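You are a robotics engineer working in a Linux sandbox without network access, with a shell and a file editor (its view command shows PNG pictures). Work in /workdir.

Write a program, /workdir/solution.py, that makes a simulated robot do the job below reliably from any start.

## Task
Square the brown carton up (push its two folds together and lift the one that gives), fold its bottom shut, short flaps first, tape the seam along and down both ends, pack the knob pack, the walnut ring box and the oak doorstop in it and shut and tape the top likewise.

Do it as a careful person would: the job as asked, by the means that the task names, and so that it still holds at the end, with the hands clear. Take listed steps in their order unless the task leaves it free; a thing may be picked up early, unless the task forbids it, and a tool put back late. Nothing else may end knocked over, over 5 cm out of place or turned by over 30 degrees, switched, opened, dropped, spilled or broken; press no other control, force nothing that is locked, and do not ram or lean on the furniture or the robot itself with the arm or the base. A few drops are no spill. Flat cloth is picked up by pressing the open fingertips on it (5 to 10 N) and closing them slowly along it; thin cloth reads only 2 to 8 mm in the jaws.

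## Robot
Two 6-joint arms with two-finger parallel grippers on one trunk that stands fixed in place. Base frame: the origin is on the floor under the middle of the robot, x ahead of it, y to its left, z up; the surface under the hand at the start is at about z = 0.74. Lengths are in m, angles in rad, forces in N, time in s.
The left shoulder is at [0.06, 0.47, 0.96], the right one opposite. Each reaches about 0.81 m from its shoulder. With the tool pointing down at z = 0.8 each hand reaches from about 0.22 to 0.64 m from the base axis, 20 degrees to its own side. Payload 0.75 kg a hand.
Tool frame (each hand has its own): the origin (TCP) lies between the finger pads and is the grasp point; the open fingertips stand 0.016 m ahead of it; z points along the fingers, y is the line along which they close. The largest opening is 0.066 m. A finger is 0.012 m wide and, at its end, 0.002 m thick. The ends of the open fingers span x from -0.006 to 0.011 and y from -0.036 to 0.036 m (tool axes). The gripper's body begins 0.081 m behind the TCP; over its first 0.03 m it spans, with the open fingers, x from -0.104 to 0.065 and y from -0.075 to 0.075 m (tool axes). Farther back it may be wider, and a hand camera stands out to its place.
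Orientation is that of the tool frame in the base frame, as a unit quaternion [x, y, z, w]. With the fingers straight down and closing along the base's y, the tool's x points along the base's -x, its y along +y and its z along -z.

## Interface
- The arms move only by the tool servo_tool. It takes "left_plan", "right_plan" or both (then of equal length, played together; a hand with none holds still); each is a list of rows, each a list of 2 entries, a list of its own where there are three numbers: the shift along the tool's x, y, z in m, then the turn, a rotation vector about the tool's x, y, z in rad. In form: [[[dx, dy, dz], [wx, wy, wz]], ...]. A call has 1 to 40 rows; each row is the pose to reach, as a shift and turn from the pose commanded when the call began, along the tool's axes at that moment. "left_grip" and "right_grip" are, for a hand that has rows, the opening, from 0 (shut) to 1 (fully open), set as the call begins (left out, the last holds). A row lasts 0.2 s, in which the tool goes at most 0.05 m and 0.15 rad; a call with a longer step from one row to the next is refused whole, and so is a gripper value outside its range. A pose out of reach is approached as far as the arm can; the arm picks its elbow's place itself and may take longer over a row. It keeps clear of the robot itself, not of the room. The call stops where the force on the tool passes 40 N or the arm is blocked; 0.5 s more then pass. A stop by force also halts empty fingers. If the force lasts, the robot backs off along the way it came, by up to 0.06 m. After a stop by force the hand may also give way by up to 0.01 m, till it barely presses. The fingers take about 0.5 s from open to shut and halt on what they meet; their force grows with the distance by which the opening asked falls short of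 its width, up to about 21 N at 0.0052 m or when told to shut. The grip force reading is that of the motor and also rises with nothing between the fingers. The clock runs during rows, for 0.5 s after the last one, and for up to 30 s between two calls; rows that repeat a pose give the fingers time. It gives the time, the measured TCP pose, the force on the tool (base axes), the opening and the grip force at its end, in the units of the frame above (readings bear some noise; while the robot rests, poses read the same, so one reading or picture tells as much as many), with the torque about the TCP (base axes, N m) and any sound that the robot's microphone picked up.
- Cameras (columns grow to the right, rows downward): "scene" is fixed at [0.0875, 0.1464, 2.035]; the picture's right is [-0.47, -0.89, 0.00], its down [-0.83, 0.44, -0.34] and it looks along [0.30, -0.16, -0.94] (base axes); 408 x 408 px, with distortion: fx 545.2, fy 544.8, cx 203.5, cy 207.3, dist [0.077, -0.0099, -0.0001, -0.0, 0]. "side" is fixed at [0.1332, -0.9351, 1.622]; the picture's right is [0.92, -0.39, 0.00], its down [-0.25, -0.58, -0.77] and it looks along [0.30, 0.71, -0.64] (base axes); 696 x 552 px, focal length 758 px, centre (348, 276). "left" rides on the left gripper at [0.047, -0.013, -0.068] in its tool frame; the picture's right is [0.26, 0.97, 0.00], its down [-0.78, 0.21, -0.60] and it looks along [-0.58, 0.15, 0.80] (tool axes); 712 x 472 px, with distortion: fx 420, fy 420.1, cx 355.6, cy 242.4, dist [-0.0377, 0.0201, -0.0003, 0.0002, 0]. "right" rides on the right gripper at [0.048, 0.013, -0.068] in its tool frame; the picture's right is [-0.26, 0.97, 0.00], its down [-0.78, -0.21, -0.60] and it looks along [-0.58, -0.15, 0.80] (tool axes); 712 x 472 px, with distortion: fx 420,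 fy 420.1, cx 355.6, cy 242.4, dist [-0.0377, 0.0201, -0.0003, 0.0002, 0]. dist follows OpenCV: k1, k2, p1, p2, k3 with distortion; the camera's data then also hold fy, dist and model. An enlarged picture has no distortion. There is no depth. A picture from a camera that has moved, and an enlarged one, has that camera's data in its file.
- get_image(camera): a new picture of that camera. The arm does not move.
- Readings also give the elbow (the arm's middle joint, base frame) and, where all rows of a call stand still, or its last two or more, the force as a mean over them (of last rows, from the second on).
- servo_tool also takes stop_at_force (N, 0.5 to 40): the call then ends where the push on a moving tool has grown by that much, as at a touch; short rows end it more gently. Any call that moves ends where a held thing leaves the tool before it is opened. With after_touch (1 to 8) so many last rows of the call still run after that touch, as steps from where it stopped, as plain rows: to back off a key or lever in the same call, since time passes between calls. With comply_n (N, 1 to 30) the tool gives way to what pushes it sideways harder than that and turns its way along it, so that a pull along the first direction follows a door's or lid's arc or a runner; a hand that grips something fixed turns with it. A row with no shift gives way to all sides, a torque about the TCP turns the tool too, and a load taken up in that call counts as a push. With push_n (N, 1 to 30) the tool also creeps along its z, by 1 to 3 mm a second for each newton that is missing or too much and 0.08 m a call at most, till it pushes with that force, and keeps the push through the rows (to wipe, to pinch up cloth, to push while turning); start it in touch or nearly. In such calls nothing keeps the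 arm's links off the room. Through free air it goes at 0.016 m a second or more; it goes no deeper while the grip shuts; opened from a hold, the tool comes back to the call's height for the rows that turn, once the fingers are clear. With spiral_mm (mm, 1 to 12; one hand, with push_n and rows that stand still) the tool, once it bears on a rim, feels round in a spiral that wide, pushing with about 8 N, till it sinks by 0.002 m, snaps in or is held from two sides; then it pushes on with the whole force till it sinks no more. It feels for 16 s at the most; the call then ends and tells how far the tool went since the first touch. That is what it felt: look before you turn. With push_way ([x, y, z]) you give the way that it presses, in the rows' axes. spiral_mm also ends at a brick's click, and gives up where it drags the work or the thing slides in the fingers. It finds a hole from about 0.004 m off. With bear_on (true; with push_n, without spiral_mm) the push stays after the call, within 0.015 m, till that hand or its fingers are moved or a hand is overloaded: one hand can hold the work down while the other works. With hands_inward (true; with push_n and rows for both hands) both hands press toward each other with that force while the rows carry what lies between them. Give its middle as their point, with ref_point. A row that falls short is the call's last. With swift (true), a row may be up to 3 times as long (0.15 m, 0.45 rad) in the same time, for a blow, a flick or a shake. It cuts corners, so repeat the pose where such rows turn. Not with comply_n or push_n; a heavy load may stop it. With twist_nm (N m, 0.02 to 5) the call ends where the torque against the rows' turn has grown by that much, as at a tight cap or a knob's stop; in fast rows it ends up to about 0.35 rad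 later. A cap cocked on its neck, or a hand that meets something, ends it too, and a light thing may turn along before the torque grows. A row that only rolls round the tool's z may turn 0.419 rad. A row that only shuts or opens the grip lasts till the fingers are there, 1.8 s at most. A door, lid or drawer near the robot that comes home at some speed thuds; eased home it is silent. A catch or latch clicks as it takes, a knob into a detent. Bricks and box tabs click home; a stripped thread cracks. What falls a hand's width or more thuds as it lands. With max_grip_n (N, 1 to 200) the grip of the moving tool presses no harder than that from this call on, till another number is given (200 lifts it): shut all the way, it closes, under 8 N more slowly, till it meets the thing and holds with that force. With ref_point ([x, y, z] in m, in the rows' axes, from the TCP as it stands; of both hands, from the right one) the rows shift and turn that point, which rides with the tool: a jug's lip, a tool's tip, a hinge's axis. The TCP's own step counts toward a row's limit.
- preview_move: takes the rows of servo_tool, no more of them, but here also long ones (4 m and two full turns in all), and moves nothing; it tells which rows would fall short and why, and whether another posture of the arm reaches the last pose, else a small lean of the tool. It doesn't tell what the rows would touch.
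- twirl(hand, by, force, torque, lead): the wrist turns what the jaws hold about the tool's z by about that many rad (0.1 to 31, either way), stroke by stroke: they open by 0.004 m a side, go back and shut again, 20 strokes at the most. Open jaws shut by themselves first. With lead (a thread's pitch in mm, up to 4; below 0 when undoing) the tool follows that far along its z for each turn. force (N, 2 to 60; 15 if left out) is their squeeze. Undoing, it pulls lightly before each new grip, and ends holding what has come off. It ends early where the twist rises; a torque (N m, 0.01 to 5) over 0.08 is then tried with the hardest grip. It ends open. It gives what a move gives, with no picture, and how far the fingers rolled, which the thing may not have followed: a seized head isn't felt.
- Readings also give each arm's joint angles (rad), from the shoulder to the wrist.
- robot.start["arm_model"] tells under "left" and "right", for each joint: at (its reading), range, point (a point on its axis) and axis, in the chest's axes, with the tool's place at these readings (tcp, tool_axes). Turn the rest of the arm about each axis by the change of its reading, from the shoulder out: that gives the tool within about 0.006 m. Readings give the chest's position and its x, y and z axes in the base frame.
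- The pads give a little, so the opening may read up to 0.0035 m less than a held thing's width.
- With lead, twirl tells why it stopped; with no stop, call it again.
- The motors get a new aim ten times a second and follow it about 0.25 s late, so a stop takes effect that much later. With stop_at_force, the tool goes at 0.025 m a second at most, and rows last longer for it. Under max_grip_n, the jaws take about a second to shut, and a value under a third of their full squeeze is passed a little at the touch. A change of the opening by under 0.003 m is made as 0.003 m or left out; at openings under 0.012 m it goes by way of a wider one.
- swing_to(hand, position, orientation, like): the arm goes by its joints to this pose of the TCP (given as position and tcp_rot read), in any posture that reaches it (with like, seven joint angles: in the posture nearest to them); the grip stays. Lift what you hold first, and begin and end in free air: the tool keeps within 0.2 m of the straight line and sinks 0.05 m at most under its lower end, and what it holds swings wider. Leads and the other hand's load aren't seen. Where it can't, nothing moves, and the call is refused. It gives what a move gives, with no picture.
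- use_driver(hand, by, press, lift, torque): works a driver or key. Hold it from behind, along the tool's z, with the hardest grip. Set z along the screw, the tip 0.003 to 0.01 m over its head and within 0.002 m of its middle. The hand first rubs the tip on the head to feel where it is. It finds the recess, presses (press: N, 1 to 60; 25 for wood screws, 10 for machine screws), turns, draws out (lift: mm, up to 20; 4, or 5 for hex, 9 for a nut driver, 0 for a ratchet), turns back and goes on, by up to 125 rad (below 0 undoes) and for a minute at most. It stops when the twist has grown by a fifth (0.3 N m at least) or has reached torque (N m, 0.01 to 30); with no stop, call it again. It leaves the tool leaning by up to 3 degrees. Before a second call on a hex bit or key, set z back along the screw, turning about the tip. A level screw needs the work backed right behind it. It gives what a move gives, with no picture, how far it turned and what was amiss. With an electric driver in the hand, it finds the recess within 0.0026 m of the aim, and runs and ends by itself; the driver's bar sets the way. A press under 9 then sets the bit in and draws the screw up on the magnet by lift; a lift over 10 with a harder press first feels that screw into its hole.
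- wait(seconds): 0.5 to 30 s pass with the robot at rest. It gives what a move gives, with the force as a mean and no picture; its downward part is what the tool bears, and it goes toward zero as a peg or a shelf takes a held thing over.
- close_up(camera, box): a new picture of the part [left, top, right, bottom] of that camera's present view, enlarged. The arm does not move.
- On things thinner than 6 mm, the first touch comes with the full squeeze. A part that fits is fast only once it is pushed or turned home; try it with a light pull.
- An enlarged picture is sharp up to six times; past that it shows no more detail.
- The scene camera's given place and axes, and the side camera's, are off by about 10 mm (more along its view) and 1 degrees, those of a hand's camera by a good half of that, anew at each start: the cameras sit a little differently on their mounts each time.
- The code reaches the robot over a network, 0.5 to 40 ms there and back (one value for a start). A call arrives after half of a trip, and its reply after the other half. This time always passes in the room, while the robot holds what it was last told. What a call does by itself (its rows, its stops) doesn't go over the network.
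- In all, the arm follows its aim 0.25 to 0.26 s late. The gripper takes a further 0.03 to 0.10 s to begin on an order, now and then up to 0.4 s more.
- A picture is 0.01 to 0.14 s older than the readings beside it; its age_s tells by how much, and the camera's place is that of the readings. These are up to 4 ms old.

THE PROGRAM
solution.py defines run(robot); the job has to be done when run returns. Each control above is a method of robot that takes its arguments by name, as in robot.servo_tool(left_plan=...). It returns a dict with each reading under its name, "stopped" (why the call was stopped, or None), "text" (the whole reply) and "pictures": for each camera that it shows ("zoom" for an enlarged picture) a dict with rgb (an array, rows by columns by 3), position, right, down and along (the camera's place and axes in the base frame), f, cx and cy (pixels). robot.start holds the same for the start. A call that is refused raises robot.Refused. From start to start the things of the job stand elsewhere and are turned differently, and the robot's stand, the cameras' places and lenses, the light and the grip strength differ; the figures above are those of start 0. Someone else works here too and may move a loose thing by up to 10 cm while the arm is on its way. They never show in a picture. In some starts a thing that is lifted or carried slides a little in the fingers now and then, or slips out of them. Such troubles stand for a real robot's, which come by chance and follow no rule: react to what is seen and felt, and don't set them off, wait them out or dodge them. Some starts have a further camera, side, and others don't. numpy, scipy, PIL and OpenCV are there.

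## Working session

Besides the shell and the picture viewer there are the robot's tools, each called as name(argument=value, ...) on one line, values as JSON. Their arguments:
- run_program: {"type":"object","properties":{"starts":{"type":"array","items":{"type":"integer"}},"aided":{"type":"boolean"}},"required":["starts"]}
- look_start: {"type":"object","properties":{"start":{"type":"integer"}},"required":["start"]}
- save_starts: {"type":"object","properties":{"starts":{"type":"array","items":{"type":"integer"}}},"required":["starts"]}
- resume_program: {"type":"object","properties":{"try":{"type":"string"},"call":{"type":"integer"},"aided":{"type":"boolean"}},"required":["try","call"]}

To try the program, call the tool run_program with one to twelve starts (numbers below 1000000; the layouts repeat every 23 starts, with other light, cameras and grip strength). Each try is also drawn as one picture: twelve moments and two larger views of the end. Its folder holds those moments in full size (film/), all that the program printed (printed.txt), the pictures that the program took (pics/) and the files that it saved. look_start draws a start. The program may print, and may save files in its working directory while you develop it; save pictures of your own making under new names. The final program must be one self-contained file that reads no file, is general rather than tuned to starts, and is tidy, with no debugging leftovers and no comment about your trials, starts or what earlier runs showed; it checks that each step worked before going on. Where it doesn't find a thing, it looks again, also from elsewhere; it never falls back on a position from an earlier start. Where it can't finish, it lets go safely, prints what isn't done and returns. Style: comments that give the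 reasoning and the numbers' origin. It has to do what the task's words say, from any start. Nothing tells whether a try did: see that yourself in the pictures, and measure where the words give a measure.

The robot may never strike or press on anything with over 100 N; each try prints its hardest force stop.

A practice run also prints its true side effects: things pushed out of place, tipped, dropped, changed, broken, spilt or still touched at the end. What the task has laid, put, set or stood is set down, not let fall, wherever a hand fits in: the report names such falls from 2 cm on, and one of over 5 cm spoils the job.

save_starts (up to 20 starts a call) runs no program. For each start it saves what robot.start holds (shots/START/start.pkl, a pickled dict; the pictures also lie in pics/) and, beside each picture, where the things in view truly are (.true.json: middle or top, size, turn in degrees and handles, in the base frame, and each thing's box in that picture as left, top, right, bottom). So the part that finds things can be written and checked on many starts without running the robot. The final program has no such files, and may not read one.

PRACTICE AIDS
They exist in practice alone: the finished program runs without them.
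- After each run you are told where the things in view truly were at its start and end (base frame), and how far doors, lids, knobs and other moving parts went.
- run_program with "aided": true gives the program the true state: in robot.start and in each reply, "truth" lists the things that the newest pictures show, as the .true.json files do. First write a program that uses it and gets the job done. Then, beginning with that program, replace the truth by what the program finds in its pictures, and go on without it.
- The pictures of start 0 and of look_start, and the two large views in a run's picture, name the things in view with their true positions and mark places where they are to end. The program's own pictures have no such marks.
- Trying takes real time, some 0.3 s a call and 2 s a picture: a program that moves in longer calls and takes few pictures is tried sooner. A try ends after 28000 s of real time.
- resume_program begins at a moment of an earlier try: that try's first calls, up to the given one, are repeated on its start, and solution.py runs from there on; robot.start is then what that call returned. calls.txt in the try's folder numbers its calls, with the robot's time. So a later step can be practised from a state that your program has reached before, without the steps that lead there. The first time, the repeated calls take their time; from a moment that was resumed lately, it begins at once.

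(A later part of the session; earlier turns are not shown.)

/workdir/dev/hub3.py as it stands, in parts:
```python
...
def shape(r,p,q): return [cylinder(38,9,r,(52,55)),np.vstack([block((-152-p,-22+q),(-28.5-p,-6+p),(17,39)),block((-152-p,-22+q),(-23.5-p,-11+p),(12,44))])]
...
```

```bash
cd /workdir; cat src/f_items.py; sed -n 1,58p src/k_pack.py; sed -n '84,$p' src/k_pack.py
```

```text
# ------------------------------------------------------------------------------------ moving items

WORK = np.array([0.37, -0.03])      # where both hands reach all of the standing carton
# What the standing carton takes up as it is turned there, and the hands' bulky sides as they turn it over.
STANDING_ROOM = [place(on_table(*WORK), solid) for solid in (
    cylinder(0, 0, 125, (0, 160)), block((-50, 50), (150, 215), (0, 160)), block((-50, 50), (-215, -150), (0, 160)))]
PACKING_PLACE = on_table(*WORK) @ shift(-0.005, 0.015)      # the left arm is at full stretch here
PACK_TILT = 24      # lifts the hand's bulky side over the carton's standing flap

# A way to take an item: the arm, and the hand's pose in the item's frame.
Way = namedtuple("Way", "arm grip")


class Handler(Watcher):
    """Picks the items up and sets them aside."""

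    packing = False     # the carton stands where it will while the next item is taken up

    def survey(self):
        """Finds everything, and which part of the table is there to set things on."""
        for thing in (self.carton, self.gun, *self.items):
            self.find(thing)
        self.park()
        # The things have been laid out well clear of the stands.
        self.left.far = self.right.far = far = max(self.left.far, np.vstack(self.others(None))[:, 0].max() + 0.025)
        x, y, _ = Plan.points().T.swapaxes(1, 2)
        self.table = self.table_top(self.overview()) & (x > 0.282) & (x < far - 0.009) & (y > self.gun.state[1])
        self.feel_table()

    def table_top(self, view):
        """The cells of the grey surface that runs on from between the things without a sharp edge; its shadows are soft."""
        points = Plan.points()
        pixels = view.project(points)
        steps = cv2.morphologyEx(np.dstack([view.light, view.warm]), cv2.MORPH_GRADIENT, np.ones((3, 3))).max(2)
        light, warm, step = sample(view.light, pixels, -9.0), sample(view.warm, pixels), sample(steps, pixels)
        bare = (light > -0.7) & (light < 0.25) & (np.abs(warm) < 0.2) & (step < 0.15)
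        _, parts = cv2.connectedComponents(cv2.morphologyEx(np.uint8(bare), cv2.MORPH_OPEN, np.ones((7, 7))))
        feet = np.vstack(self.others(None))
        between = Plan.covered([np.array([thing.pose[:3, 3] for thing in (self.carton, self.gun, *self.items)])])
        top = Plan.covered([np.vstack([feet, points[np.isin(parts, parts[between]) & (parts > 0)]])], 1.0)
        return cv2.erode(np.uint8(top), np.ones((3, 3))) > 0    # which keeps things off its wooden edge

    def feel_table(self):
        """Lowers each shut hand on a bare spot until it stays behind, which ties the heights of arms and camera to the table."""
        touches = []
        for arm in self.arms:
            spots = Plan.points()[self.table & ~Plan.covered(self.others(None), 1.0, 0.035)]
            spots = (shift(*spot) @ DOWN for spot in spots[np.argsort(norm(spots - (*WORK, TABLE), axis=1))])
            spot = next(spot for spot in spots if norm(arm.wrist(spot)) < arm.REACH - 0.02)
            self.approach({arm: [shift(z=0.1) @ spot, spot]}, grip=0.0)
            self.move({arm: shift(z=0.058) @ spot})     # no thing is this tall, in case one is put there
            self.learn([arm])
            while arm.pose[2, 3] - arm.goal[2, 3] < 0.006:
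                if arm.goal[2, 3] < TABLE - 0.03:
                    raise Failed("the table is not felt")
                self.rise([arm], -0.008 if arm.goal[2, 3] > TABLE + 0.01 else -0.004)
            touches.append((arm, arm.joints, inv(arm.nominal(arm.joints)) @ arm.reading))
            self.debug("felt %.4f" % arm.pose[2, 3])
            self.rise([arm], 0.1)
            self.park(arm)
            for thing in (self.carton, *self.items):
                self.find(thing)
            if (Plan.covered(self.others(None), 1.0, 0.018) & Plan.covered([spot[None, :3, 3]])).any():
                raise Failed("something has been put where the table was to be felt")
        self.touches = touches
        self.solve()

    @staticmethod
    def over(hand):
        """A pose short of a grip, from which the hand's camera sees what is to be gripped."""
        return shift(z=0.03) @ hand @ shift(0.02, 0, -0.05)

    def in_the_way_of(self, item, *more, margin=0.0):
        """Heights over the table, each with the cells in which something reaches up to it."""
        solids = self.others(item) + list(more)
        return [(high, Plan.covered([s for s in solids if low < s[:, 2].max() - TABLE <= high], 1.0, margin))
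                for low, high in ((0.015, 0.042), (0.042, 0.065), (0.065, 0.18))]

    def can_work(self, arm, hand, item, blocked):
        """Whether the arm gets down to a grip on the table, with room for the opened fingers."""
        if norm(arm.wrist(hand)) > arm.REACH - 0.005:
            return False
        solids = [np.vstack(ends) for ends in zip(hand_at(hand, item.opening), hand_at(self.over(hand), item.opening))]
        if any(cells.any() and (Plan.covered(solids, height) & cells).any() for height, cells in blocked):
            return False
        posture = arm.posture_for([hand, self.over(hand)])
        return posture is not None and posture[4] > 0 and arm.stays_clear([posture], TABLE + 0.003, margin=0.01)

    def ways(self, item, pose, blocked, leans):
        """The ways to take an item at a pose: those that serve for packing, and others for each of the leans.

        A hand that tilts along the item, or leans a little across it, reaches farther.
        """
        grips = [item.grip(turn, item.off_centre, PACK_TILT) for turn in range(0, 360, item.period)]
        for lean, tilt, turn in itertools.product(leans, (20, 0, 45, -20, -45), range(0, 360, min(item.period, 180))):
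            along = 0.03 * cos(turn) if item.period == 360 else -0.8 * item.off_centre * tilt / 45
            grips.append(item.grip(turn, along, tilt, lean))
        return (Way(arm, grip) for grip, arm in itertools.product(grips, self.arms)
                if self.can_work(arm, pose @ grip, item, blocked))

    def free_spots(self, item, zones):
        """Poses for the item on the table, outside the zones and clear of all else; the remotest first."""
        gun = place(self.gun.pose, np.vstack([*GUN_SHAPE, ROLLER]))
        taken = [Plan.covered(self.others(item), 1.0, 0.018), Plan.covered([gun], 1.0, 0.045), *zones]
        free, points, spots = np.uint8(self.table & ~np.any(taken, axis=0)), Plan.points(), []
        for yaw in range(0, 360, 30):
            corners = place(turn_z(yaw), item.shape()[0])[:, :2] / Plan.CELL + 17
            footprint = cv2.fillConvexPoly(np.zeros((35, 35), np.uint8), cv2.convexHull(np.int32(corners + 0.5)), 1)
            spots += [(x, y, yaw) for x, y, _ in points[cv2.erode(free, footprint) > 0]]
        spots = np.random.default_rng(0).permutation(spots)[:400]
        return [on_table(*spot) for spot in sorted(spots, key=lambda spot: -spot[0] - abs(spot[1]))]

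    def plan_move(self, item, zones):
        """A way and a spot outside the first zone, and as many more as can be; if possible one to pack the item from.

        Where no arm reaches both the item and such a spot, it is a spot from which the other arm can go on.
        """
        def moves(start, spots, leans):
            ways = list(self.ways(item, start, now, leans))
            return ((way, spot) for spot in spots for way in ways if self.can_work(way.arm, spot @ way.grip, item, now))

        now = self.in_the_way_of(item)
        carton = place(self.carton.facing(0) if self.packing else PACKING_PLACE, block((-105, 105), (-76, 76), (0, 166)))
        later, ample = (self.in_the_way_of(item, carton, margin=margin) for margin in (0, 0.008))
        midway = self.free_spots(item, [])
        midway.sort(key=lambda spot: norm(spot[:2, 3] - (0.3, -0.1 * np.sign(item.state[1]))))
        demands = [(zones[:count], leans) for count in range(len(zones), 0, -1) for leans in ((), (0,))]
        for outside, leans in demands or [([], ())]:
            goals = [spot for spot in self.free_spots(item, outside) if any(self.ways(item, spot, later, leans))]
            goals.sort(key=lambda spot: not any(self.ways(item, shift(0.008) @ spot, ample, leans)))    # some to spare
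            relays = (move for move in itertools.islice(moves(item.pose, midway, (0, 15, -15)), 0, 100, 10)
                      if any(moves(move[1], goals, (0,))))
            direct = itertools.chain(moves(item.pose, goals, (0,)), moves(item.pose, goals, (15, -15)))
            if move := next(direct, None) or next(relays, None):
                return move
        return None

    def seat(self, arm, grip, shape, field, views, swivels=(0,), twist=0.02):
        """Sees how a thing sits in the fingers, where it may slide and swivel. Returns that grip and how well it fits."""
        def solids(x):
            return [place(arm.pose @ motion(x[:3], x[3:]) @ inv(grip), solid) for solid in shape]

        spread = np.array([0.005, 0.001, 0.005, twist, 0.07, twist])
        found, support, _ = max((fit(views, field, solids, np.radians([0, 0, 0, 0, swivel, 0]), spread)
                                 for swivel in swivels), key=lambda result: result[1])
        self.debug("seat", found, support, (views, solids(found), arm.pose))
        grip = grip @ inv(motion(found[:3], found[3:])) if support > 0.55 else grip
        arm.load = [place(inv(grip), solid) for solid in shape]
        return grip, support

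    def check_hold(self, arm, item, grip):
        if arm.width < 0.012:
            raise Failed(f"the {item.name} is not in the hand")
        return self.seat(arm, grip, item.shape(), item.field, [self.hand_view(arm)])[0]

    def pick(self, item, choose):
        """Takes the item up as choose() has it, which returns a way and a place; returns arm, grip and that place."""
        def plan():
            chosen[:] = way, _ = choose()
            hand = item.pose @ way.grip
            return {way.arm: [self.over(hand), hand]}

        chosen = []
        self.close_in(item, plan, by_hand=True, grip=item.opening / FULL_OPEN)
        (arm, grip), target = chosen
        hand = item.pose @ grip
        self.settle({arm: shift(z=0.028) @ hand}, step=0.015)
        self.settle({arm: hand}, step=0.01, within=0.0025)
        self.grip([arm], 0)
        item.seen = False
        arm.load = [place(inv(grip), solid) for solid in item.shape()]
        arm.put_back = partial(self.set_down, arm, item, grip, item.pose)
        self.move({arm: [shift(z=0.025) @ hand, self.over(hand)]}, step=0.015)
        if abs(arm.width - item.width) > 0.008:
            raise Failed(f"the {item.name} is not held squarely")
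        self.check_hold(arm, item, grip)
        return arm, grip, target

    def set_down(self, arm, item, grip, spot):
        self.approach({arm: [self.over(spot @ grip), spot @ grip]}, hold=2)
        self.learn([arm])
        seat = self.check_hold(arm, item, grip)
        # What has swivelled in the fingers is levelled by the table.
        hand = shift(*(spot @ seat)[:3, 3] - (spot @ grip)[:3, 3]) @ spot @ grip
        self.settle({arm: shift(z=0.025) @ hand}, within=0.003)
        self.settle({arm: hand}, step=0.008, within=0.003)
        self.grip([arm], item.opening)
        item.state, item.seen = np.r_[spot[:2, 3], yaw_of(spot)], True
        self.move({arm: [shift(z=0.025) @ hand, self.over(hand)]})
        self.park(arm)

    def set_aside(self, item, zones):
        def choose():
            if move := self.plan_move(item, zones):
                return move
            raise Failed(f"there is no room for the {item.name}")

        self.find(item)
        arm, grip, spot = self.pick(item, choose)
        self.set_down(arm, item, grip, spot)

    def rearrange(self, misplaced, zones):
        """Sets items aside until none is misplaced. Where one cannot be moved, its neighbour makes room for the hand."""
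        stuck = []
        for _ in range(10):
            for item in self.items:
                self.find(item)
            if not any(map(misplaced, self.items)):
                return
            # From left to right, as the room on the left is scarce and only the left arm reaches it.
            item = min(filter(misplaced, self.items), key=lambda item: (stuck.count(item), -item.state[1]))
            neighbours = sorted(self.items, key=lambda other: norm(other.state[:2] - item.state[:2]))[1:]
            if stuck.count(item) > len(neighbours) + 1:
                break
            if item in stuck and neighbours:
                self.succeeds(self.set_aside, neighbours[(stuck.count(item) - 1) % len(neighbours)],
                              [Plan.covered(item.solids(), margin=0.11), *zones, Plan.covered(STANDING_ROOM)])
            if not self.succeeds(self.set_aside, item, zones):
                stuck.append(item)
        raise Failed("the items cannot be put where they are needed")

    def make_room(self, needed, *later):
        """Clears the items from under the solids of the next step, and if possible from those of later ones."""
        crowded = Plan.covered(needed, margin=0.008)
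        self.rearrange(lambda item: (Plan.covered(item.solids()) & crowded).any(),
                       [Plan.covered(solids, margin=0.016) for solids in (needed, *later, STANDING_ROOM)])


# ----------------------------------------------------------------------------------------- packing

# Where the fingertips let each item go along the seam, how the hand leans for that, and how high the item then is.
# The finger rail just fits between the short flaps, so the hand leans to reach toward the ends.
STOWAGE = {"knob pack": (0.056, 24, 0.018), "oak doorstop": (-0.052, -23, 0.018), "walnut ring box": (-0.002, 0, 0.008)}
FLOOR = 0.008


class Packer(Taper):
    """Lays the items side by side across the upright carton."""

    def stow_path(self, arm, item, grip):
        """The hand's poses from over the carton down to where it lets go.

        The item goes in at the middle. Lower down it moves close to the far long wall, which makes room for the
        hand's camera on the near side and brings the hand's bulky side clear of the far flap.
        """
        along, lean, high = STOWAGE[item.name]
        nominal = turn_y(-PACK_TILT) @ DOWN
        grip = turn_z(90 * round(yaw_of(nominal @ inv(grip)) / 90)) @ grip
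        off_centre = grip[0, 3]

        def hand(share, across, up):
            tip = (share * along, -arm.side * across, FLOOR + grip[2, 3] + up)
            return self.carton.facing(0) @ shift(*tip) @ turn_y(-share * lean) @ turn_z(-90 * arm.side) @ nominal

        aside = min(0.048, off_centre + 0.060 - np.vstack(item.shape())[:, 0].max())
        return [hand(0, off_centre - 0.03, 0.20), hand(0, off_centre, 0.175), hand(0, off_centre, 0.135),
                hand(0, aside, 0.085), hand(1, aside, 0.06), hand(1, aside, high)]

    def packing_ways(self, item):
        return self.ways(item, item.pose, self.in_the_way_of(item), leans=())

    def gets_at(self, item, carton):
        """Whether the item could be taken for packing, at once or after being set elsewhere, with the carton at a pose."""
        state, self.carton.state = self.carton.state, np.r_[carton[:2, 3], 0, self.carton.state[3:]]
        result = any(self.packing_ways(item)) or self.plan_move(item, [])
        self.carton.state = state
        return result

    def pack(self):
        def choose():
            aside = PACKING_PLACE @ shift(y=-0.14 if item.state[1] > -0.06 else 0.08)
            if not self.gets_at(item, self.carton.facing(0)) and self.gets_at(item, aside):
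                self.turn_by_flap(aside, slack=2.5)     # the other hand slides it back
            self.rearrange(lambda other: other is item and not any(self.packing_ways(item)), [])
            return next(self.packing_ways(item)), None

        self.packing = False
        self.turn_by_flap(PACKING_PLACE, slack=1.25)
        self.packing = True
        for item in self.items:
            self.find(item)
        # The ring box goes in last, between the others, unless they have proved hard to get at.
        item = min(self.items, key=lambda item: item.tries + 1.6 * (item.period == 90) - 0.5 * any(self.packing_ways(item)))
        item.tries += 1
```

```bash
cd /workdir; ls runs/109_start106 runs/109_start106/film | tr '\n' ' '; python3 - <<'EOF'
import cv2,glob,numpy as np
ims=[]
for s in (106,107):
    fs=sorted(glob.glob(f'/workdir/runs/109_start{s}/film/*'))
    im=cv2.imread(fs[-1]); ims.append(cv2.resize(im,(700,int(700*im.shape[0]/im.shape[1]))))
h=max(i.shape[0] for i in ims)
cv2.imwrite('/workdir/dev/m.png',np.hstack([cv2.copyMakeBorder(i,0,h-i.shape[0],0,0,0) for i in ims]))
EOF
```

```text
runs/109_start106: calls.txt film film.png pics printed.txt solution.py  runs/109_start106/film: 00_0s.png 01_36s.png 02_88s.png 03_137s.png 04_208s.png 05_300s.png 06_411s.png 07_573s.png 08_802s.png 09_945s.png 10_1113s.png 11_1277s.png 
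```

View /workdir/dev/m.png

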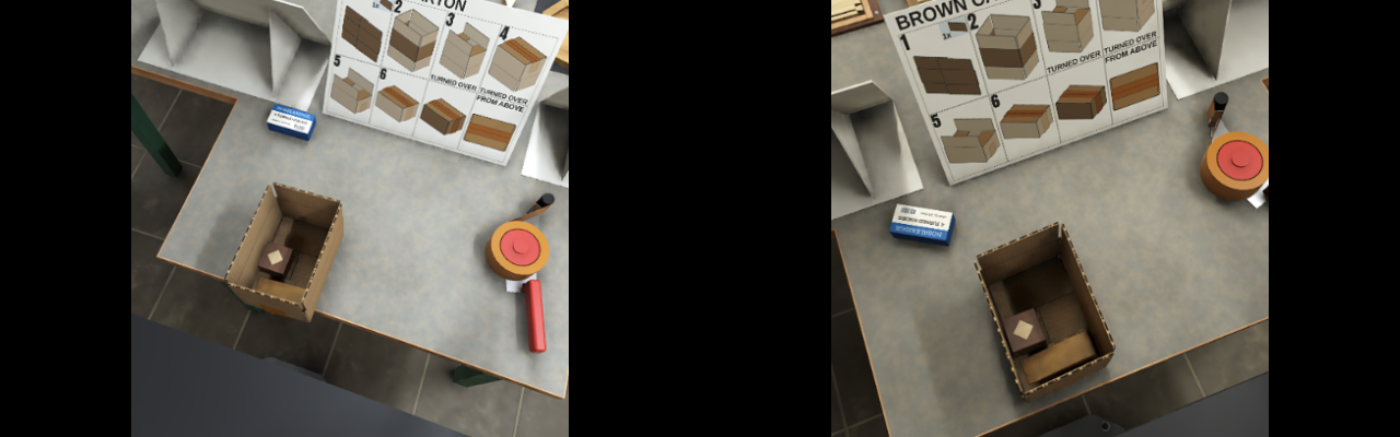

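```bash
cd /workdir; sed -n '/def drag_path/,/def fold/p' src/g_square.py | head -75; sed -n '/^class Item/,/^def make_items/p' src/d_things.py; sed -n '/^def make_items/,+14p' src/d_things.py;  sed -n '/^class Plan/,+28p' src/d_things.py; grep -n "def setup" -A16 dev/dry.py
```

```text
    def drag_path(self, target):
        """Up to a quarter turn toward the target. Large turns are made midway between the stand, leaflet and gun."""
        x, y, yaw = self.carton.state
        turn = np.clip(wrap(yaw_of(target) - yaw), -90, 90)
        stops = [self.carton.pose, on_table(*target[:2, 3], yaw + turn)]
        if abs(turn) > 30:
            y = max(target[1, 3], np.vstack(self.gun.solids())[:, 1].max() + 0.21)
            stops[1:1] = on_table(0.41, y, yaw), on_table(0.41, y, yaw + turn)
        return stops[:1] + interpolate({0: stops[0]}, {0: stops[1:]}, 0.02, 0.1)[0]

    def drag_hands(self, path):
        """Both hands' ways with their fingertips on the carton, as near to its middle as the arms reach, or None."""
        middle = path[len(path) // 2]
        for x, y in sorted(itertools.product((0, -0.02, -0.04, -0.06), (0, 0.02, 0.04, 0.06, -0.02, -0.04)), key=norm):
            spots = {arm: place(inv(middle), middle[:3, 3] + (x, y + arm.side * 0.075, 0)) for arm in self.arms}
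            hands = {arm: [self.on_flat(arm, pose, spot) for pose in path] for arm, spot in spots.items()}
            if all(np.all(np.abs(spots[arm][:2]) < (0.145, 0.1)) and norm(arm.wrist(shift(z=0.07) @ pose)) < arm.REACH - 0.008
                   for arm in self.arms for pose in hands[arm]):
                return hands
        return None

    @staticmethod
    def on_flat(arm, flat, spot):
        return shift(*place(flat, spot)) @ shift(z=0.014) @ turn_z(arm.side * 30) @ arm.leaning(30, -90)

    def drag_plan(self, target):
        """The carton's way and the hands' ways. Where only one hand reaches it, that one brings it nearer first."""
        path = self.drag_path(target)
        if hands := self.drag_hands(path):
            return path, hands
        x, y, yaw = self.carton.state
        arm, end = self.left if y > -0.08 else self.right, on_table(0.41, np.clip(-0.08, y - 0.1, y + 0.1), yaw)
        path = path[:1] + interpolate({0: path[0]}, {0: [end]}, 0.02, 0.1)[0]
        return path, {arm: [self.on_flat(arm, pose, (0, 0, 0)) for pose in path]}

    def drag(self):
        """Slides the flat carton under the fingertips until its folds face the hands."""
        def plan():
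            self.find_flat()
            self.make_room([place(pose, solid) for pose in self.drag_plan(target)[0] for solid in FLAT_SHAPE],
                           self.squaring_room(target))
            return {arm: [shift(z=0.07) @ poses[0]] + poses for arm, poses in self.drag_plan(target)[1].items()}

        for _ in range(6):
            self.find_flat()
            target = self.squaring_place()
            if np.all(np.less(distance(self.carton.pose, target), (0.012, 0.08))):
                return self.make_room(self.squaring_room(self.carton.pose))
            self.close_in(self.carton, plan, grip=0.0)
            path, hands = self.drag_plan(target)
            self.settle({arm: shift(z=0.012) @ poses[0] for arm, poses in hands.items()}, within=0.003)
            self.press({arm: poses[0] for arm, poses in hands.items()}, 6, step=0.006)
            for i in range(1, len(path), 3):
                self.press({arm: poses[i:i + 3] for arm, poses in hands.items()}, 6, within=7, step=0.015)
                self.learn(hands, LEVEL, within=0.004)
            self.stay(hands)
            for arm in hands:
                arm.lead[:2] = 0    # or the hands would drag the carton on as they ease off
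            self.stay(hands, hold=0)
            self.rise(hands, 0.07, step=0.015)
            self.carton.state[:] = *path[-1][:2, 3], yaw_of(path[-1])
            self.park()
        raise Failed("the flat carton does not slide into place")

    def square(self):
        """Pushes the two folds together and lifts the right one, on past square, as the creases spring back."""
        left, right, flat = self.left, self.right, self.carton
        self.close_in(flat, lambda: {arm: [self.fold_hands(flat.pose, gap=0.025, lift=0.08)[arm], pose]
                                     for arm, pose in self.fold_hands(flat.pose).items()}, grip=0.0)
        self.settle(self.fold_hands(flat.pose, gap=0.02, lift=0.015), step=0.015)
        if not self.glance(flat, glimpse=True):
            raise Failed("the flat carton is not between the hands")
        frame = (flat.pose @ turn_z(90))[:3, :3]

        def fold(angles, squeeze, lift, **pose):
class Item(Thing):
    """A thing to pack. It is taken across its y; `off_centre` is how far along its x a grip is still safe."""

    def __init__(self, name, solid, period, off_centre, field=card):
        super().__init__(name, [solid], period, field=field)
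        self.width, self.height, self.off_centre = np.ptp(solid[:, 1]), solid[:, 2].max(), off_centre
        self.opening = min(self.width + 0.02, FULL_OPEN)
        self.tries = 0      # at packing it

    def grip(self, turn, along, tilt, lean=0):
        """A hand's pose in the item's frame, with the fingertips at least 7 mm below its top."""
        tips = shift(along, 0, self.height - (0.013 if lean else 0.010))
        return turn_z(turn) @ tips @ turn_x(lean) @ turn_y(-tilt) @ DOWN @ shift(x=-0.0035)


def make_items():
def make_items():
    """The doorstop's +x is its tall end."""
    wedge = np.vstack([block((-55,), (-19, 19), (0, 4)), block((35, 50), (-19, 19), (34,)),
                       block((55,), (-19, 19), (0, 28))])
    return [Item("knob pack", block((-47.5, 47.5), (-25, 25), (0, 32)), 180, 0.033, white_or_blue),
            Item("oak doorstop", wedge, 360, 0.040),
            Item("walnut ring box", block((-27, 27), (-27, 27), (0, 38)), 90, 0.012)]


def cylinder(x, y, radius, zs):
    return np.array([(x + radius * cos(a), y + radius * sin(a), z) for a in range(0, 360, 15) for z in zs]) / 1000


# The tape gun as it lies, its nose toward +x: roll and handle; hub and handle as they show; the middle of the roller.
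GUN_SHAPE = [cylinder(38, 9, 54, (3, 53)),
class Plan:
    """The table seen from above as a grid of 4 mm cells, for telling what is in the way."""

    CELL, ORIGIN, SHAPE = 0.004, np.array([0.1, -0.7]), (300, 175)

    @classmethod
    def points(cls):
        rows, columns = np.indices(cls.SHAPE)
        return np.dstack([cls.ORIGIN + cls.CELL * np.dstack([columns, rows]), np.full(cls.SHAPE, TABLE)])

    @classmethod
    def covered(cls, solids, below=0.045, margin=0.0):
        """The cells under those parts of convex solids that are lower than `below` over the table."""
        cells = np.zeros(cls.SHAPE, np.uint8)
        for solid in solids:
            low, high = solid[solid[:, 2] < TABLE + below], solid[solid[:, 2] >= TABLE + below, None]
            if len(low):
                cuts = low + (high - low) * (TABLE + below - low[:, 2:]) / (high[..., 2:] - low[:, 2:])
                outline = (np.vstack([low, *cuts])[:, :2] - cls.ORIGIN) / cls.CELL
                cv2.fillConvexPoly(cells, cv2.convexHull(np.int32(outline * 16)), 1, shift=4)
        return cv2.distanceTransform(1 - cells, cv2.DIST_L2, 3) <= margin / cls.CELL if margin else cells > 0
72:def setup(n,seed):
73-    g=layout(n,Dry); g.log=[]; g.hits={}; g.calls=0; g.cur=None; g.moved=0; g.rng=r=np.random.default_rng(seed*100+n); P=Plan.points()
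74-    g.robot.Refused=KeyError; g.robot.wait=lambda **k:None
75-    g.stand=(g.leaf[0]-.085) if g.leaf is not None else 1
76-    for a in g.arms: a.errors=r.normal(0,1,9)*g.ARM_SPREAD*0.8; a.rebase()
77-    far=max(.615,np.vstack(g.others(None))[:,0].max()+.025); g.left.far=g.right.far=far
78-    if seed:
79-        it=(g.items+[g.carton,g.gun])[r.integers(5)]; s0=it.state.copy()
80-        for _ in range(100):
81-            it.state=s0+np.r_[r.uniform(-.07,.07,2),r.uniform(-20,20)]; c=np.vstack(it.solids())
82-            if not (Plan.covered(it.solids())&Plan.covered(g.others(it),1,.01)).any() and c[:,0].min()>.26 and c[:,0].max()<far-.02 and c[:,1].max()<LEFT[n] and c[:,1].min()>LEFT[n]-.8: g.log.append('(%s %s)'%(it.name[:4],np.round(it.state-s0,2))); break
83-        else: it.state=s0
84-    g.table=(P[...,0]>.282)&(P[...,0]<far-.009)&(P[...,1]<LEFT[n]-EDGE)&(P[...,1]>LEFT[n]-.8)&(P[...,1]>g.gun.state[1])
85-    g.park(); g.hits={}
86-    return g
87-def simulate(a):
88-    n,seed,last=a; t=time.time(); g=setup(n,seed)
```

```bash
cd /workdir; wc -l src/*.py solution.py; cat src/f_items.py
```

```text
   471 src/a_core.py
   168 src/b_view.py
   137 src/c_cal.py
   144 src/d_things.py
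   119 src/e_look.py
   228 src/f_items.py
   159 src/g_square.py
   182 src/h_flip.py
   111 src/i_flaps.py
   354 src/j_tape.py
    82 src/k_pack.py
    70 src/z_job.py
  2197 solution.py
  4422 total


# ------------------------------------------------------------------------------------ moving items

WORK = np.array([0.37, -0.03])      # where both hands reach all of the standing carton
# What the standing carton takes up as it is turned there, and the hands' bulky sides as they turn it over.
STANDING_ROOM = [place(on_table(*WORK), solid) for solid in (
    cylinder(0, 0, 125, (0, 160)), block((-50, 50), (150, 215), (0, 160)), block((-50, 50), (-215, -150), (0, 160)))]
PACKING_PLACE = on_table(*WORK) @ shift(-0.005, 0.015)      # the left arm is at full stretch here
PACK_TILT = 24      # lifts the hand's bulky side over the carton's standing flap

# A way to take an item: the arm, and the hand's pose in the item's frame.
Way = namedtuple("Way", "arm grip")


class Handler(Watcher):
    """Picks the items up and sets them aside."""

    packing = False     # the carton stands where it will while the next item is taken up

    def survey(self):
        """Finds everything, and which part of the table is there to set things on."""
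        for thing in (self.carton, self.gun, *self.items):
            self.find(thing)
        self.park()
        # The things have been laid out well clear of the stands.
        self.left.far = self.right.far = far = max(self.left.far, np.vstack(self.others(None))[:, 0].max() + 0.025)
        x, y, _ = Plan.points().T.swapaxes(1, 2)
        self.table = self.table_top(self.overview()) & (x > 0.282) & (x < far - 0.009) & (y > self.gun.state[1])
        self.feel_table()

    def table_top(self, view):
        """The cells of the grey surface that runs on from between the things without a sharp edge; its shadows are soft."""
        points = Plan.points()
        pixels = view.project(points)
        steps = cv2.morphologyEx(np.dstack([view.light, view.warm]), cv2.MORPH_GRADIENT, np.ones((3, 3))).max(2)
        light, warm, step = sample(view.light, pixels, -9.0), sample(view.warm, pixels), sample(steps, pixels)
        bare = (light > -0.7) & (light < 0.25) & (np.abs(warm) < 0.2) & (step < 0.15)
        _, parts = cv2.connectedComponents(cv2.morphologyEx(np.uint8(bare), cv2.MORPH_OPEN, np.ones((7, 7))))
        feet = np.vstack(self.others(None))
        between = Plan.covered([np.array([thing.pose[:3, 3] for thing in (self.carton, self.gun, *self.items)])])
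        top = Plan.covered([np.vstack([feet, points[np.isin(parts, parts[between]) & (parts > 0)]])], 1.0)
        return cv2.erode(np.uint8(top), np.ones((3, 3))) > 0    # which keeps things off its wooden edge

    def feel_table(self):
        """Lowers each shut hand on a bare spot until it stays behind, which ties the heights of arms and camera to the table."""
        touches = []
        for arm in self.arms:
            spots = Plan.points()[self.table & ~Plan.covered(self.others(None), 1.0, 0.035)]
            spots = (shift(*spot) @ DOWN for spot in spots[np.argsort(norm(spots - (*WORK, TABLE), axis=1))])
            spot = next(spot for spot in spots if norm(arm.wrist(spot)) < arm.REACH - 0.02)
            self.approach({arm: [shift(z=0.1) @ spot, spot]}, grip=0.0)
            self.move({arm: shift(z=0.058) @ spot})     # no thing is this tall, in case one is put there
            self.learn([arm])
            while arm.pose[2, 3] - arm.goal[2, 3] < 0.006:
                if arm.goal[2, 3] < TABLE - 0.03:
                    raise Failed("the table is not felt")
                self.rise([arm], -0.008 if arm.goal[2, 3] > TABLE + 0.01 else -0.004)
            touches.append((arm, arm.joints, inv(arm.nominal(arm.joints)) @ arm.reading))
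            self.debug("felt %.4f" % arm.pose[2, 3])
            self.rise([arm], 0.1)
            self.park(arm)
            for thing in (self.carton, *self.items):
                self.find(thing)
            if (Plan.covered(self.others(None), 1.0, 0.018) & Plan.covered([spot[None, :3, 3]])).any():
                raise Failed("something has been put where the table was to be felt")
        self.touches = touches
        self.solve()

    @staticmethod
    def over(hand):
        """A pose short of a grip, from which the hand's camera sees what is to be gripped."""
        return shift(z=0.03) @ hand @ shift(0.02, 0, -0.05)

    def in_the_way_of(self, item, *more, margin=0.0):
        """Heights over the table, each with the cells in which something reaches up to it."""
        solids = self.others(item) + list(more)
        return [(high, Plan.covered([s for s in solids if low < s[:, 2].max() - TABLE <= high], 1.0, margin))
                for low, high in ((0.015, 0.042), (0.042, 0.065), (0.065, 0.18))]

    def can_work(self, arm, hand, item, blocked):
        """Whether the arm gets down to a grip on the table, with room for the opened fingers."""
        if norm(arm.wrist(hand)) > arm.REACH - 0.005:
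            return False
        solids = [np.vstack(ends) for ends in zip(hand_at(hand, item.opening), hand_at(self.over(hand), item.opening))]
        if any(cells.any() and (Plan.covered(solids, height) & cells).any() for height, cells in blocked):
            return False
        posture = arm.posture_for([hand, self.over(hand)])
        return posture is not None and posture[4] > 0 and arm.stays_clear([posture], TABLE + 0.003, margin=0.01)

    def ways(self, item, pose, blocked, leans):
        """The ways to take an item at a pose: those that serve for packing, and others for each of the leans.

        A hand that tilts along the item, or leans a little across it, reaches farther.
        """
        grips = [item.grip(turn, item.off_centre, PACK_TILT) for turn in range(0, 360, item.period)]
        for lean, tilt, turn in itertools.product(leans, (20, 0, 45, -20, -45), range(0, 360, min(item.period, 180))):
            along = 0.03 * cos(turn) if item.period == 360 else -0.8 * item.off_centre * tilt / 45
            grips.append(item.grip(turn, along, tilt, lean))
        return (Way(arm, grip) for grip, arm in itertools.product(grips, self.arms)
                if self.can_work(arm, pose @ grip, item, blocked))

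    def free_spots(self, item, zones):
        """Poses for the item on the table, outside the zones and clear of all else; the remotest first."""
        gun = place(self.gun.pose, np.vstack([*GUN_SHAPE, ROLLER]))
        taken = [Plan.covered(self.others(item), 1.0, 0.018), Plan.covered([gun], 1.0, 0.045), *zones]
        free, points, spots = np.uint8(self.table & ~np.any(taken, axis=0)), Plan.points(), []
        for yaw in range(0, 360, 30):
            corners = place(turn_z(yaw), item.shape()[0])[:, :2] / Plan.CELL + 17
            footprint = cv2.fillConvexPoly(np.zeros((35, 35), np.uint8), cv2.convexHull(np.int32(corners + 0.5)), 1)
            spots += [(x, y, yaw) for x, y, _ in points[cv2.erode(free, footprint) > 0]]
        spots = np.random.default_rng(0).permutation(spots)[:400]
        return [on_table(*spot) for spot in sorted(spots, key=lambda spot: -spot[0] - abs(spot[1]))]

    def plan_move(self, item, zones):
        """A way and a spot outside the first zone, and as many more as can be; if possible one to pack the item from.

        Where no arm reaches both the item and such a spot, it is a spot from which the other arm can go on.
        """
        def moves(start, spots, leans):
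            ways = list(self.ways(item, start, now, leans))
            return ((way, spot) for spot in spots for way in ways if self.can_work(way.arm, spot @ way.grip, item, now))

        now = self.in_the_way_of(item)
        carton = place(self.carton.facing(0) if self.packing else PACKING_PLACE, block((-105, 105), (-76, 76), (0, 166)))
        later, ample = (self.in_the_way_of(item, carton, margin=margin) for margin in (0, 0.008))
        midway = self.free_spots(item, [])
        midway.sort(key=lambda spot: norm(spot[:2, 3] - (0.3, -0.1 * np.sign(item.state[1]))))
        demands = [(zones[:count], leans) for count in range(len(zones), 0, -1) for leans in ((), (0,))]
        for outside, leans in demands or [([], ())]:
            goals = [spot for spot in self.free_spots(item, outside) if any(self.ways(item, spot, later, leans))]
            goals.sort(key=lambda spot: not any(self.ways(item, shift(0.008) @ spot, ample, leans)))    # some to spare
            relays = (move for move in itertools.islice(moves(item.pose, midway, (0, 15, -15)), 0, 100, 10)
                      if any(moves(move[1], goals, (0,))))
            direct = itertools.chain(moves(item.pose, goals, (0,)), moves(item.pose, goals, (15, -15)))
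            if move := next(direct, None) or next(relays, None):
                return move
        return None

    def seat(self, arm, grip, shape, field, views, swivels=(0,), twist=0.02):
        """Sees how a thing sits in the fingers, where it may slide and swivel. Returns that grip and how well it fits."""
        def solids(x):
            return [place(arm.pose @ motion(x[:3], x[3:]) @ inv(grip), solid) for solid in shape]

        spread = np.array([0.005, 0.001, 0.005, twist, 0.07, twist])
        found, support, _ = max((fit(views, field, solids, np.radians([0, 0, 0, 0, swivel, 0]), spread)
                                 for swivel in swivels), key=lambda result: result[1])
        self.debug("seat", found, support, (views, solids(found), arm.pose))
        grip = grip @ inv(motion(found[:3], found[3:])) if support > 0.55 else grip
        arm.load = [place(inv(grip), solid) for solid in shape]
        return grip, support

    def check_hold(self, arm, item, grip):
        if arm.width < 0.012:
            raise Failed(f"the {item.name} is not in the hand")
        return self.seat(arm, grip, item.shape(), item.field, [self.hand_view(arm)])[0]

    def pick(self, item, choose):
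        """Takes the item up as choose() has it, which returns a way and a place; returns arm, grip and that place."""
        def plan():
            chosen[:] = way, _ = choose()
            hand = item.pose @ way.grip
            return {way.arm: [self.over(hand), hand]}

        chosen = []
        self.close_in(item, plan, by_hand=True, grip=item.opening / FULL_OPEN)
        (arm, grip), target = chosen
        hand = item.pose @ grip
        self.settle({arm: shift(z=0.028) @ hand}, step=0.015)
        self.settle({arm: hand}, step=0.01, within=0.0025)
        self.grip([arm], 0)
        item.seen = False
        arm.load = [place(inv(grip), solid) for solid in item.shape()]
        arm.put_back = partial(self.set_down, arm, item, grip, item.pose)
        self.move({arm: [shift(z=0.025) @ hand, self.over(hand)]}, step=0.015)
        if abs(arm.width - item.width) > 0.008:
            raise Failed(f"the {item.name} is not held squarely")
        self.check_hold(arm, item, grip)
        return arm, grip, target

    def set_down(self, arm, item, grip, spot):
        self.approach({arm: [self.over(spot @ grip), spot @ grip]}, hold=2)
        self.learn([arm])
        seat = self.check_hold(arm, item, grip)
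        # What has swivelled in the fingers is levelled by the table.
        hand = shift(*(spot @ seat)[:3, 3] - (spot @ grip)[:3, 3]) @ spot @ grip
        self.settle({arm: shift(z=0.025) @ hand}, within=0.003)
        self.settle({arm: hand}, step=0.008, within=0.003)
        self.grip([arm], item.opening)
        item.state, item.seen = np.r_[spot[:2, 3], yaw_of(spot)], True
        self.move({arm: [shift(z=0.025) @ hand, self.over(hand)]})
        self.park(arm)

    def set_aside(self, item, zones):
        def choose():
            if move := self.plan_move(item, zones):
                return move
            raise Failed(f"there is no room for the {item.name}")

        self.find(item)
        arm, grip, spot = self.pick(item, choose)
        self.set_down(arm, item, grip, spot)

    def rearrange(self, misplaced, zones):
        """Sets items aside until none is misplaced. Where one cannot be moved, its neighbour makes room for the hand."""
        stuck = []
        for _ in range(10):
            for item in self.items:
                self.find(item)
            if not any(map(misplaced, self.items)):
                return
            # From left to right, as the room on the left is scarce and only the left arm reaches it.
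            item = min(filter(misplaced, self.items), key=lambda item: (stuck.count(item), -item.state[1]))
            neighbours = sorted(self.items, key=lambda other: norm(other.state[:2] - item.state[:2]))[1:]
            if stuck.count(item) > len(neighbours) + 1:
                break
            if item in stuck and neighbours:
                self.succeeds(self.set_aside, neighbours[(stuck.count(item) - 1) % len(neighbours)],
                              [Plan.covered(item.solids(), margin=0.11), *zones, Plan.covered(STANDING_ROOM)])
            if not self.succeeds(self.set_aside, item, zones):
                stuck.append(item)
        raise Failed("the items cannot be put where they are needed")

    def make_room(self, needed, *later):
        """Clears the items from under the solids of the next step, and if possible from those of later ones."""
        crowded = Plan.covered(needed, margin=0.008)
        self.rearrange(lambda item: (Plan.covered(item.solids()) & crowded).any(),
                       [Plan.covered(solids, margin=0.016) for solids in (needed, *later, STANDING_ROOM)])
```

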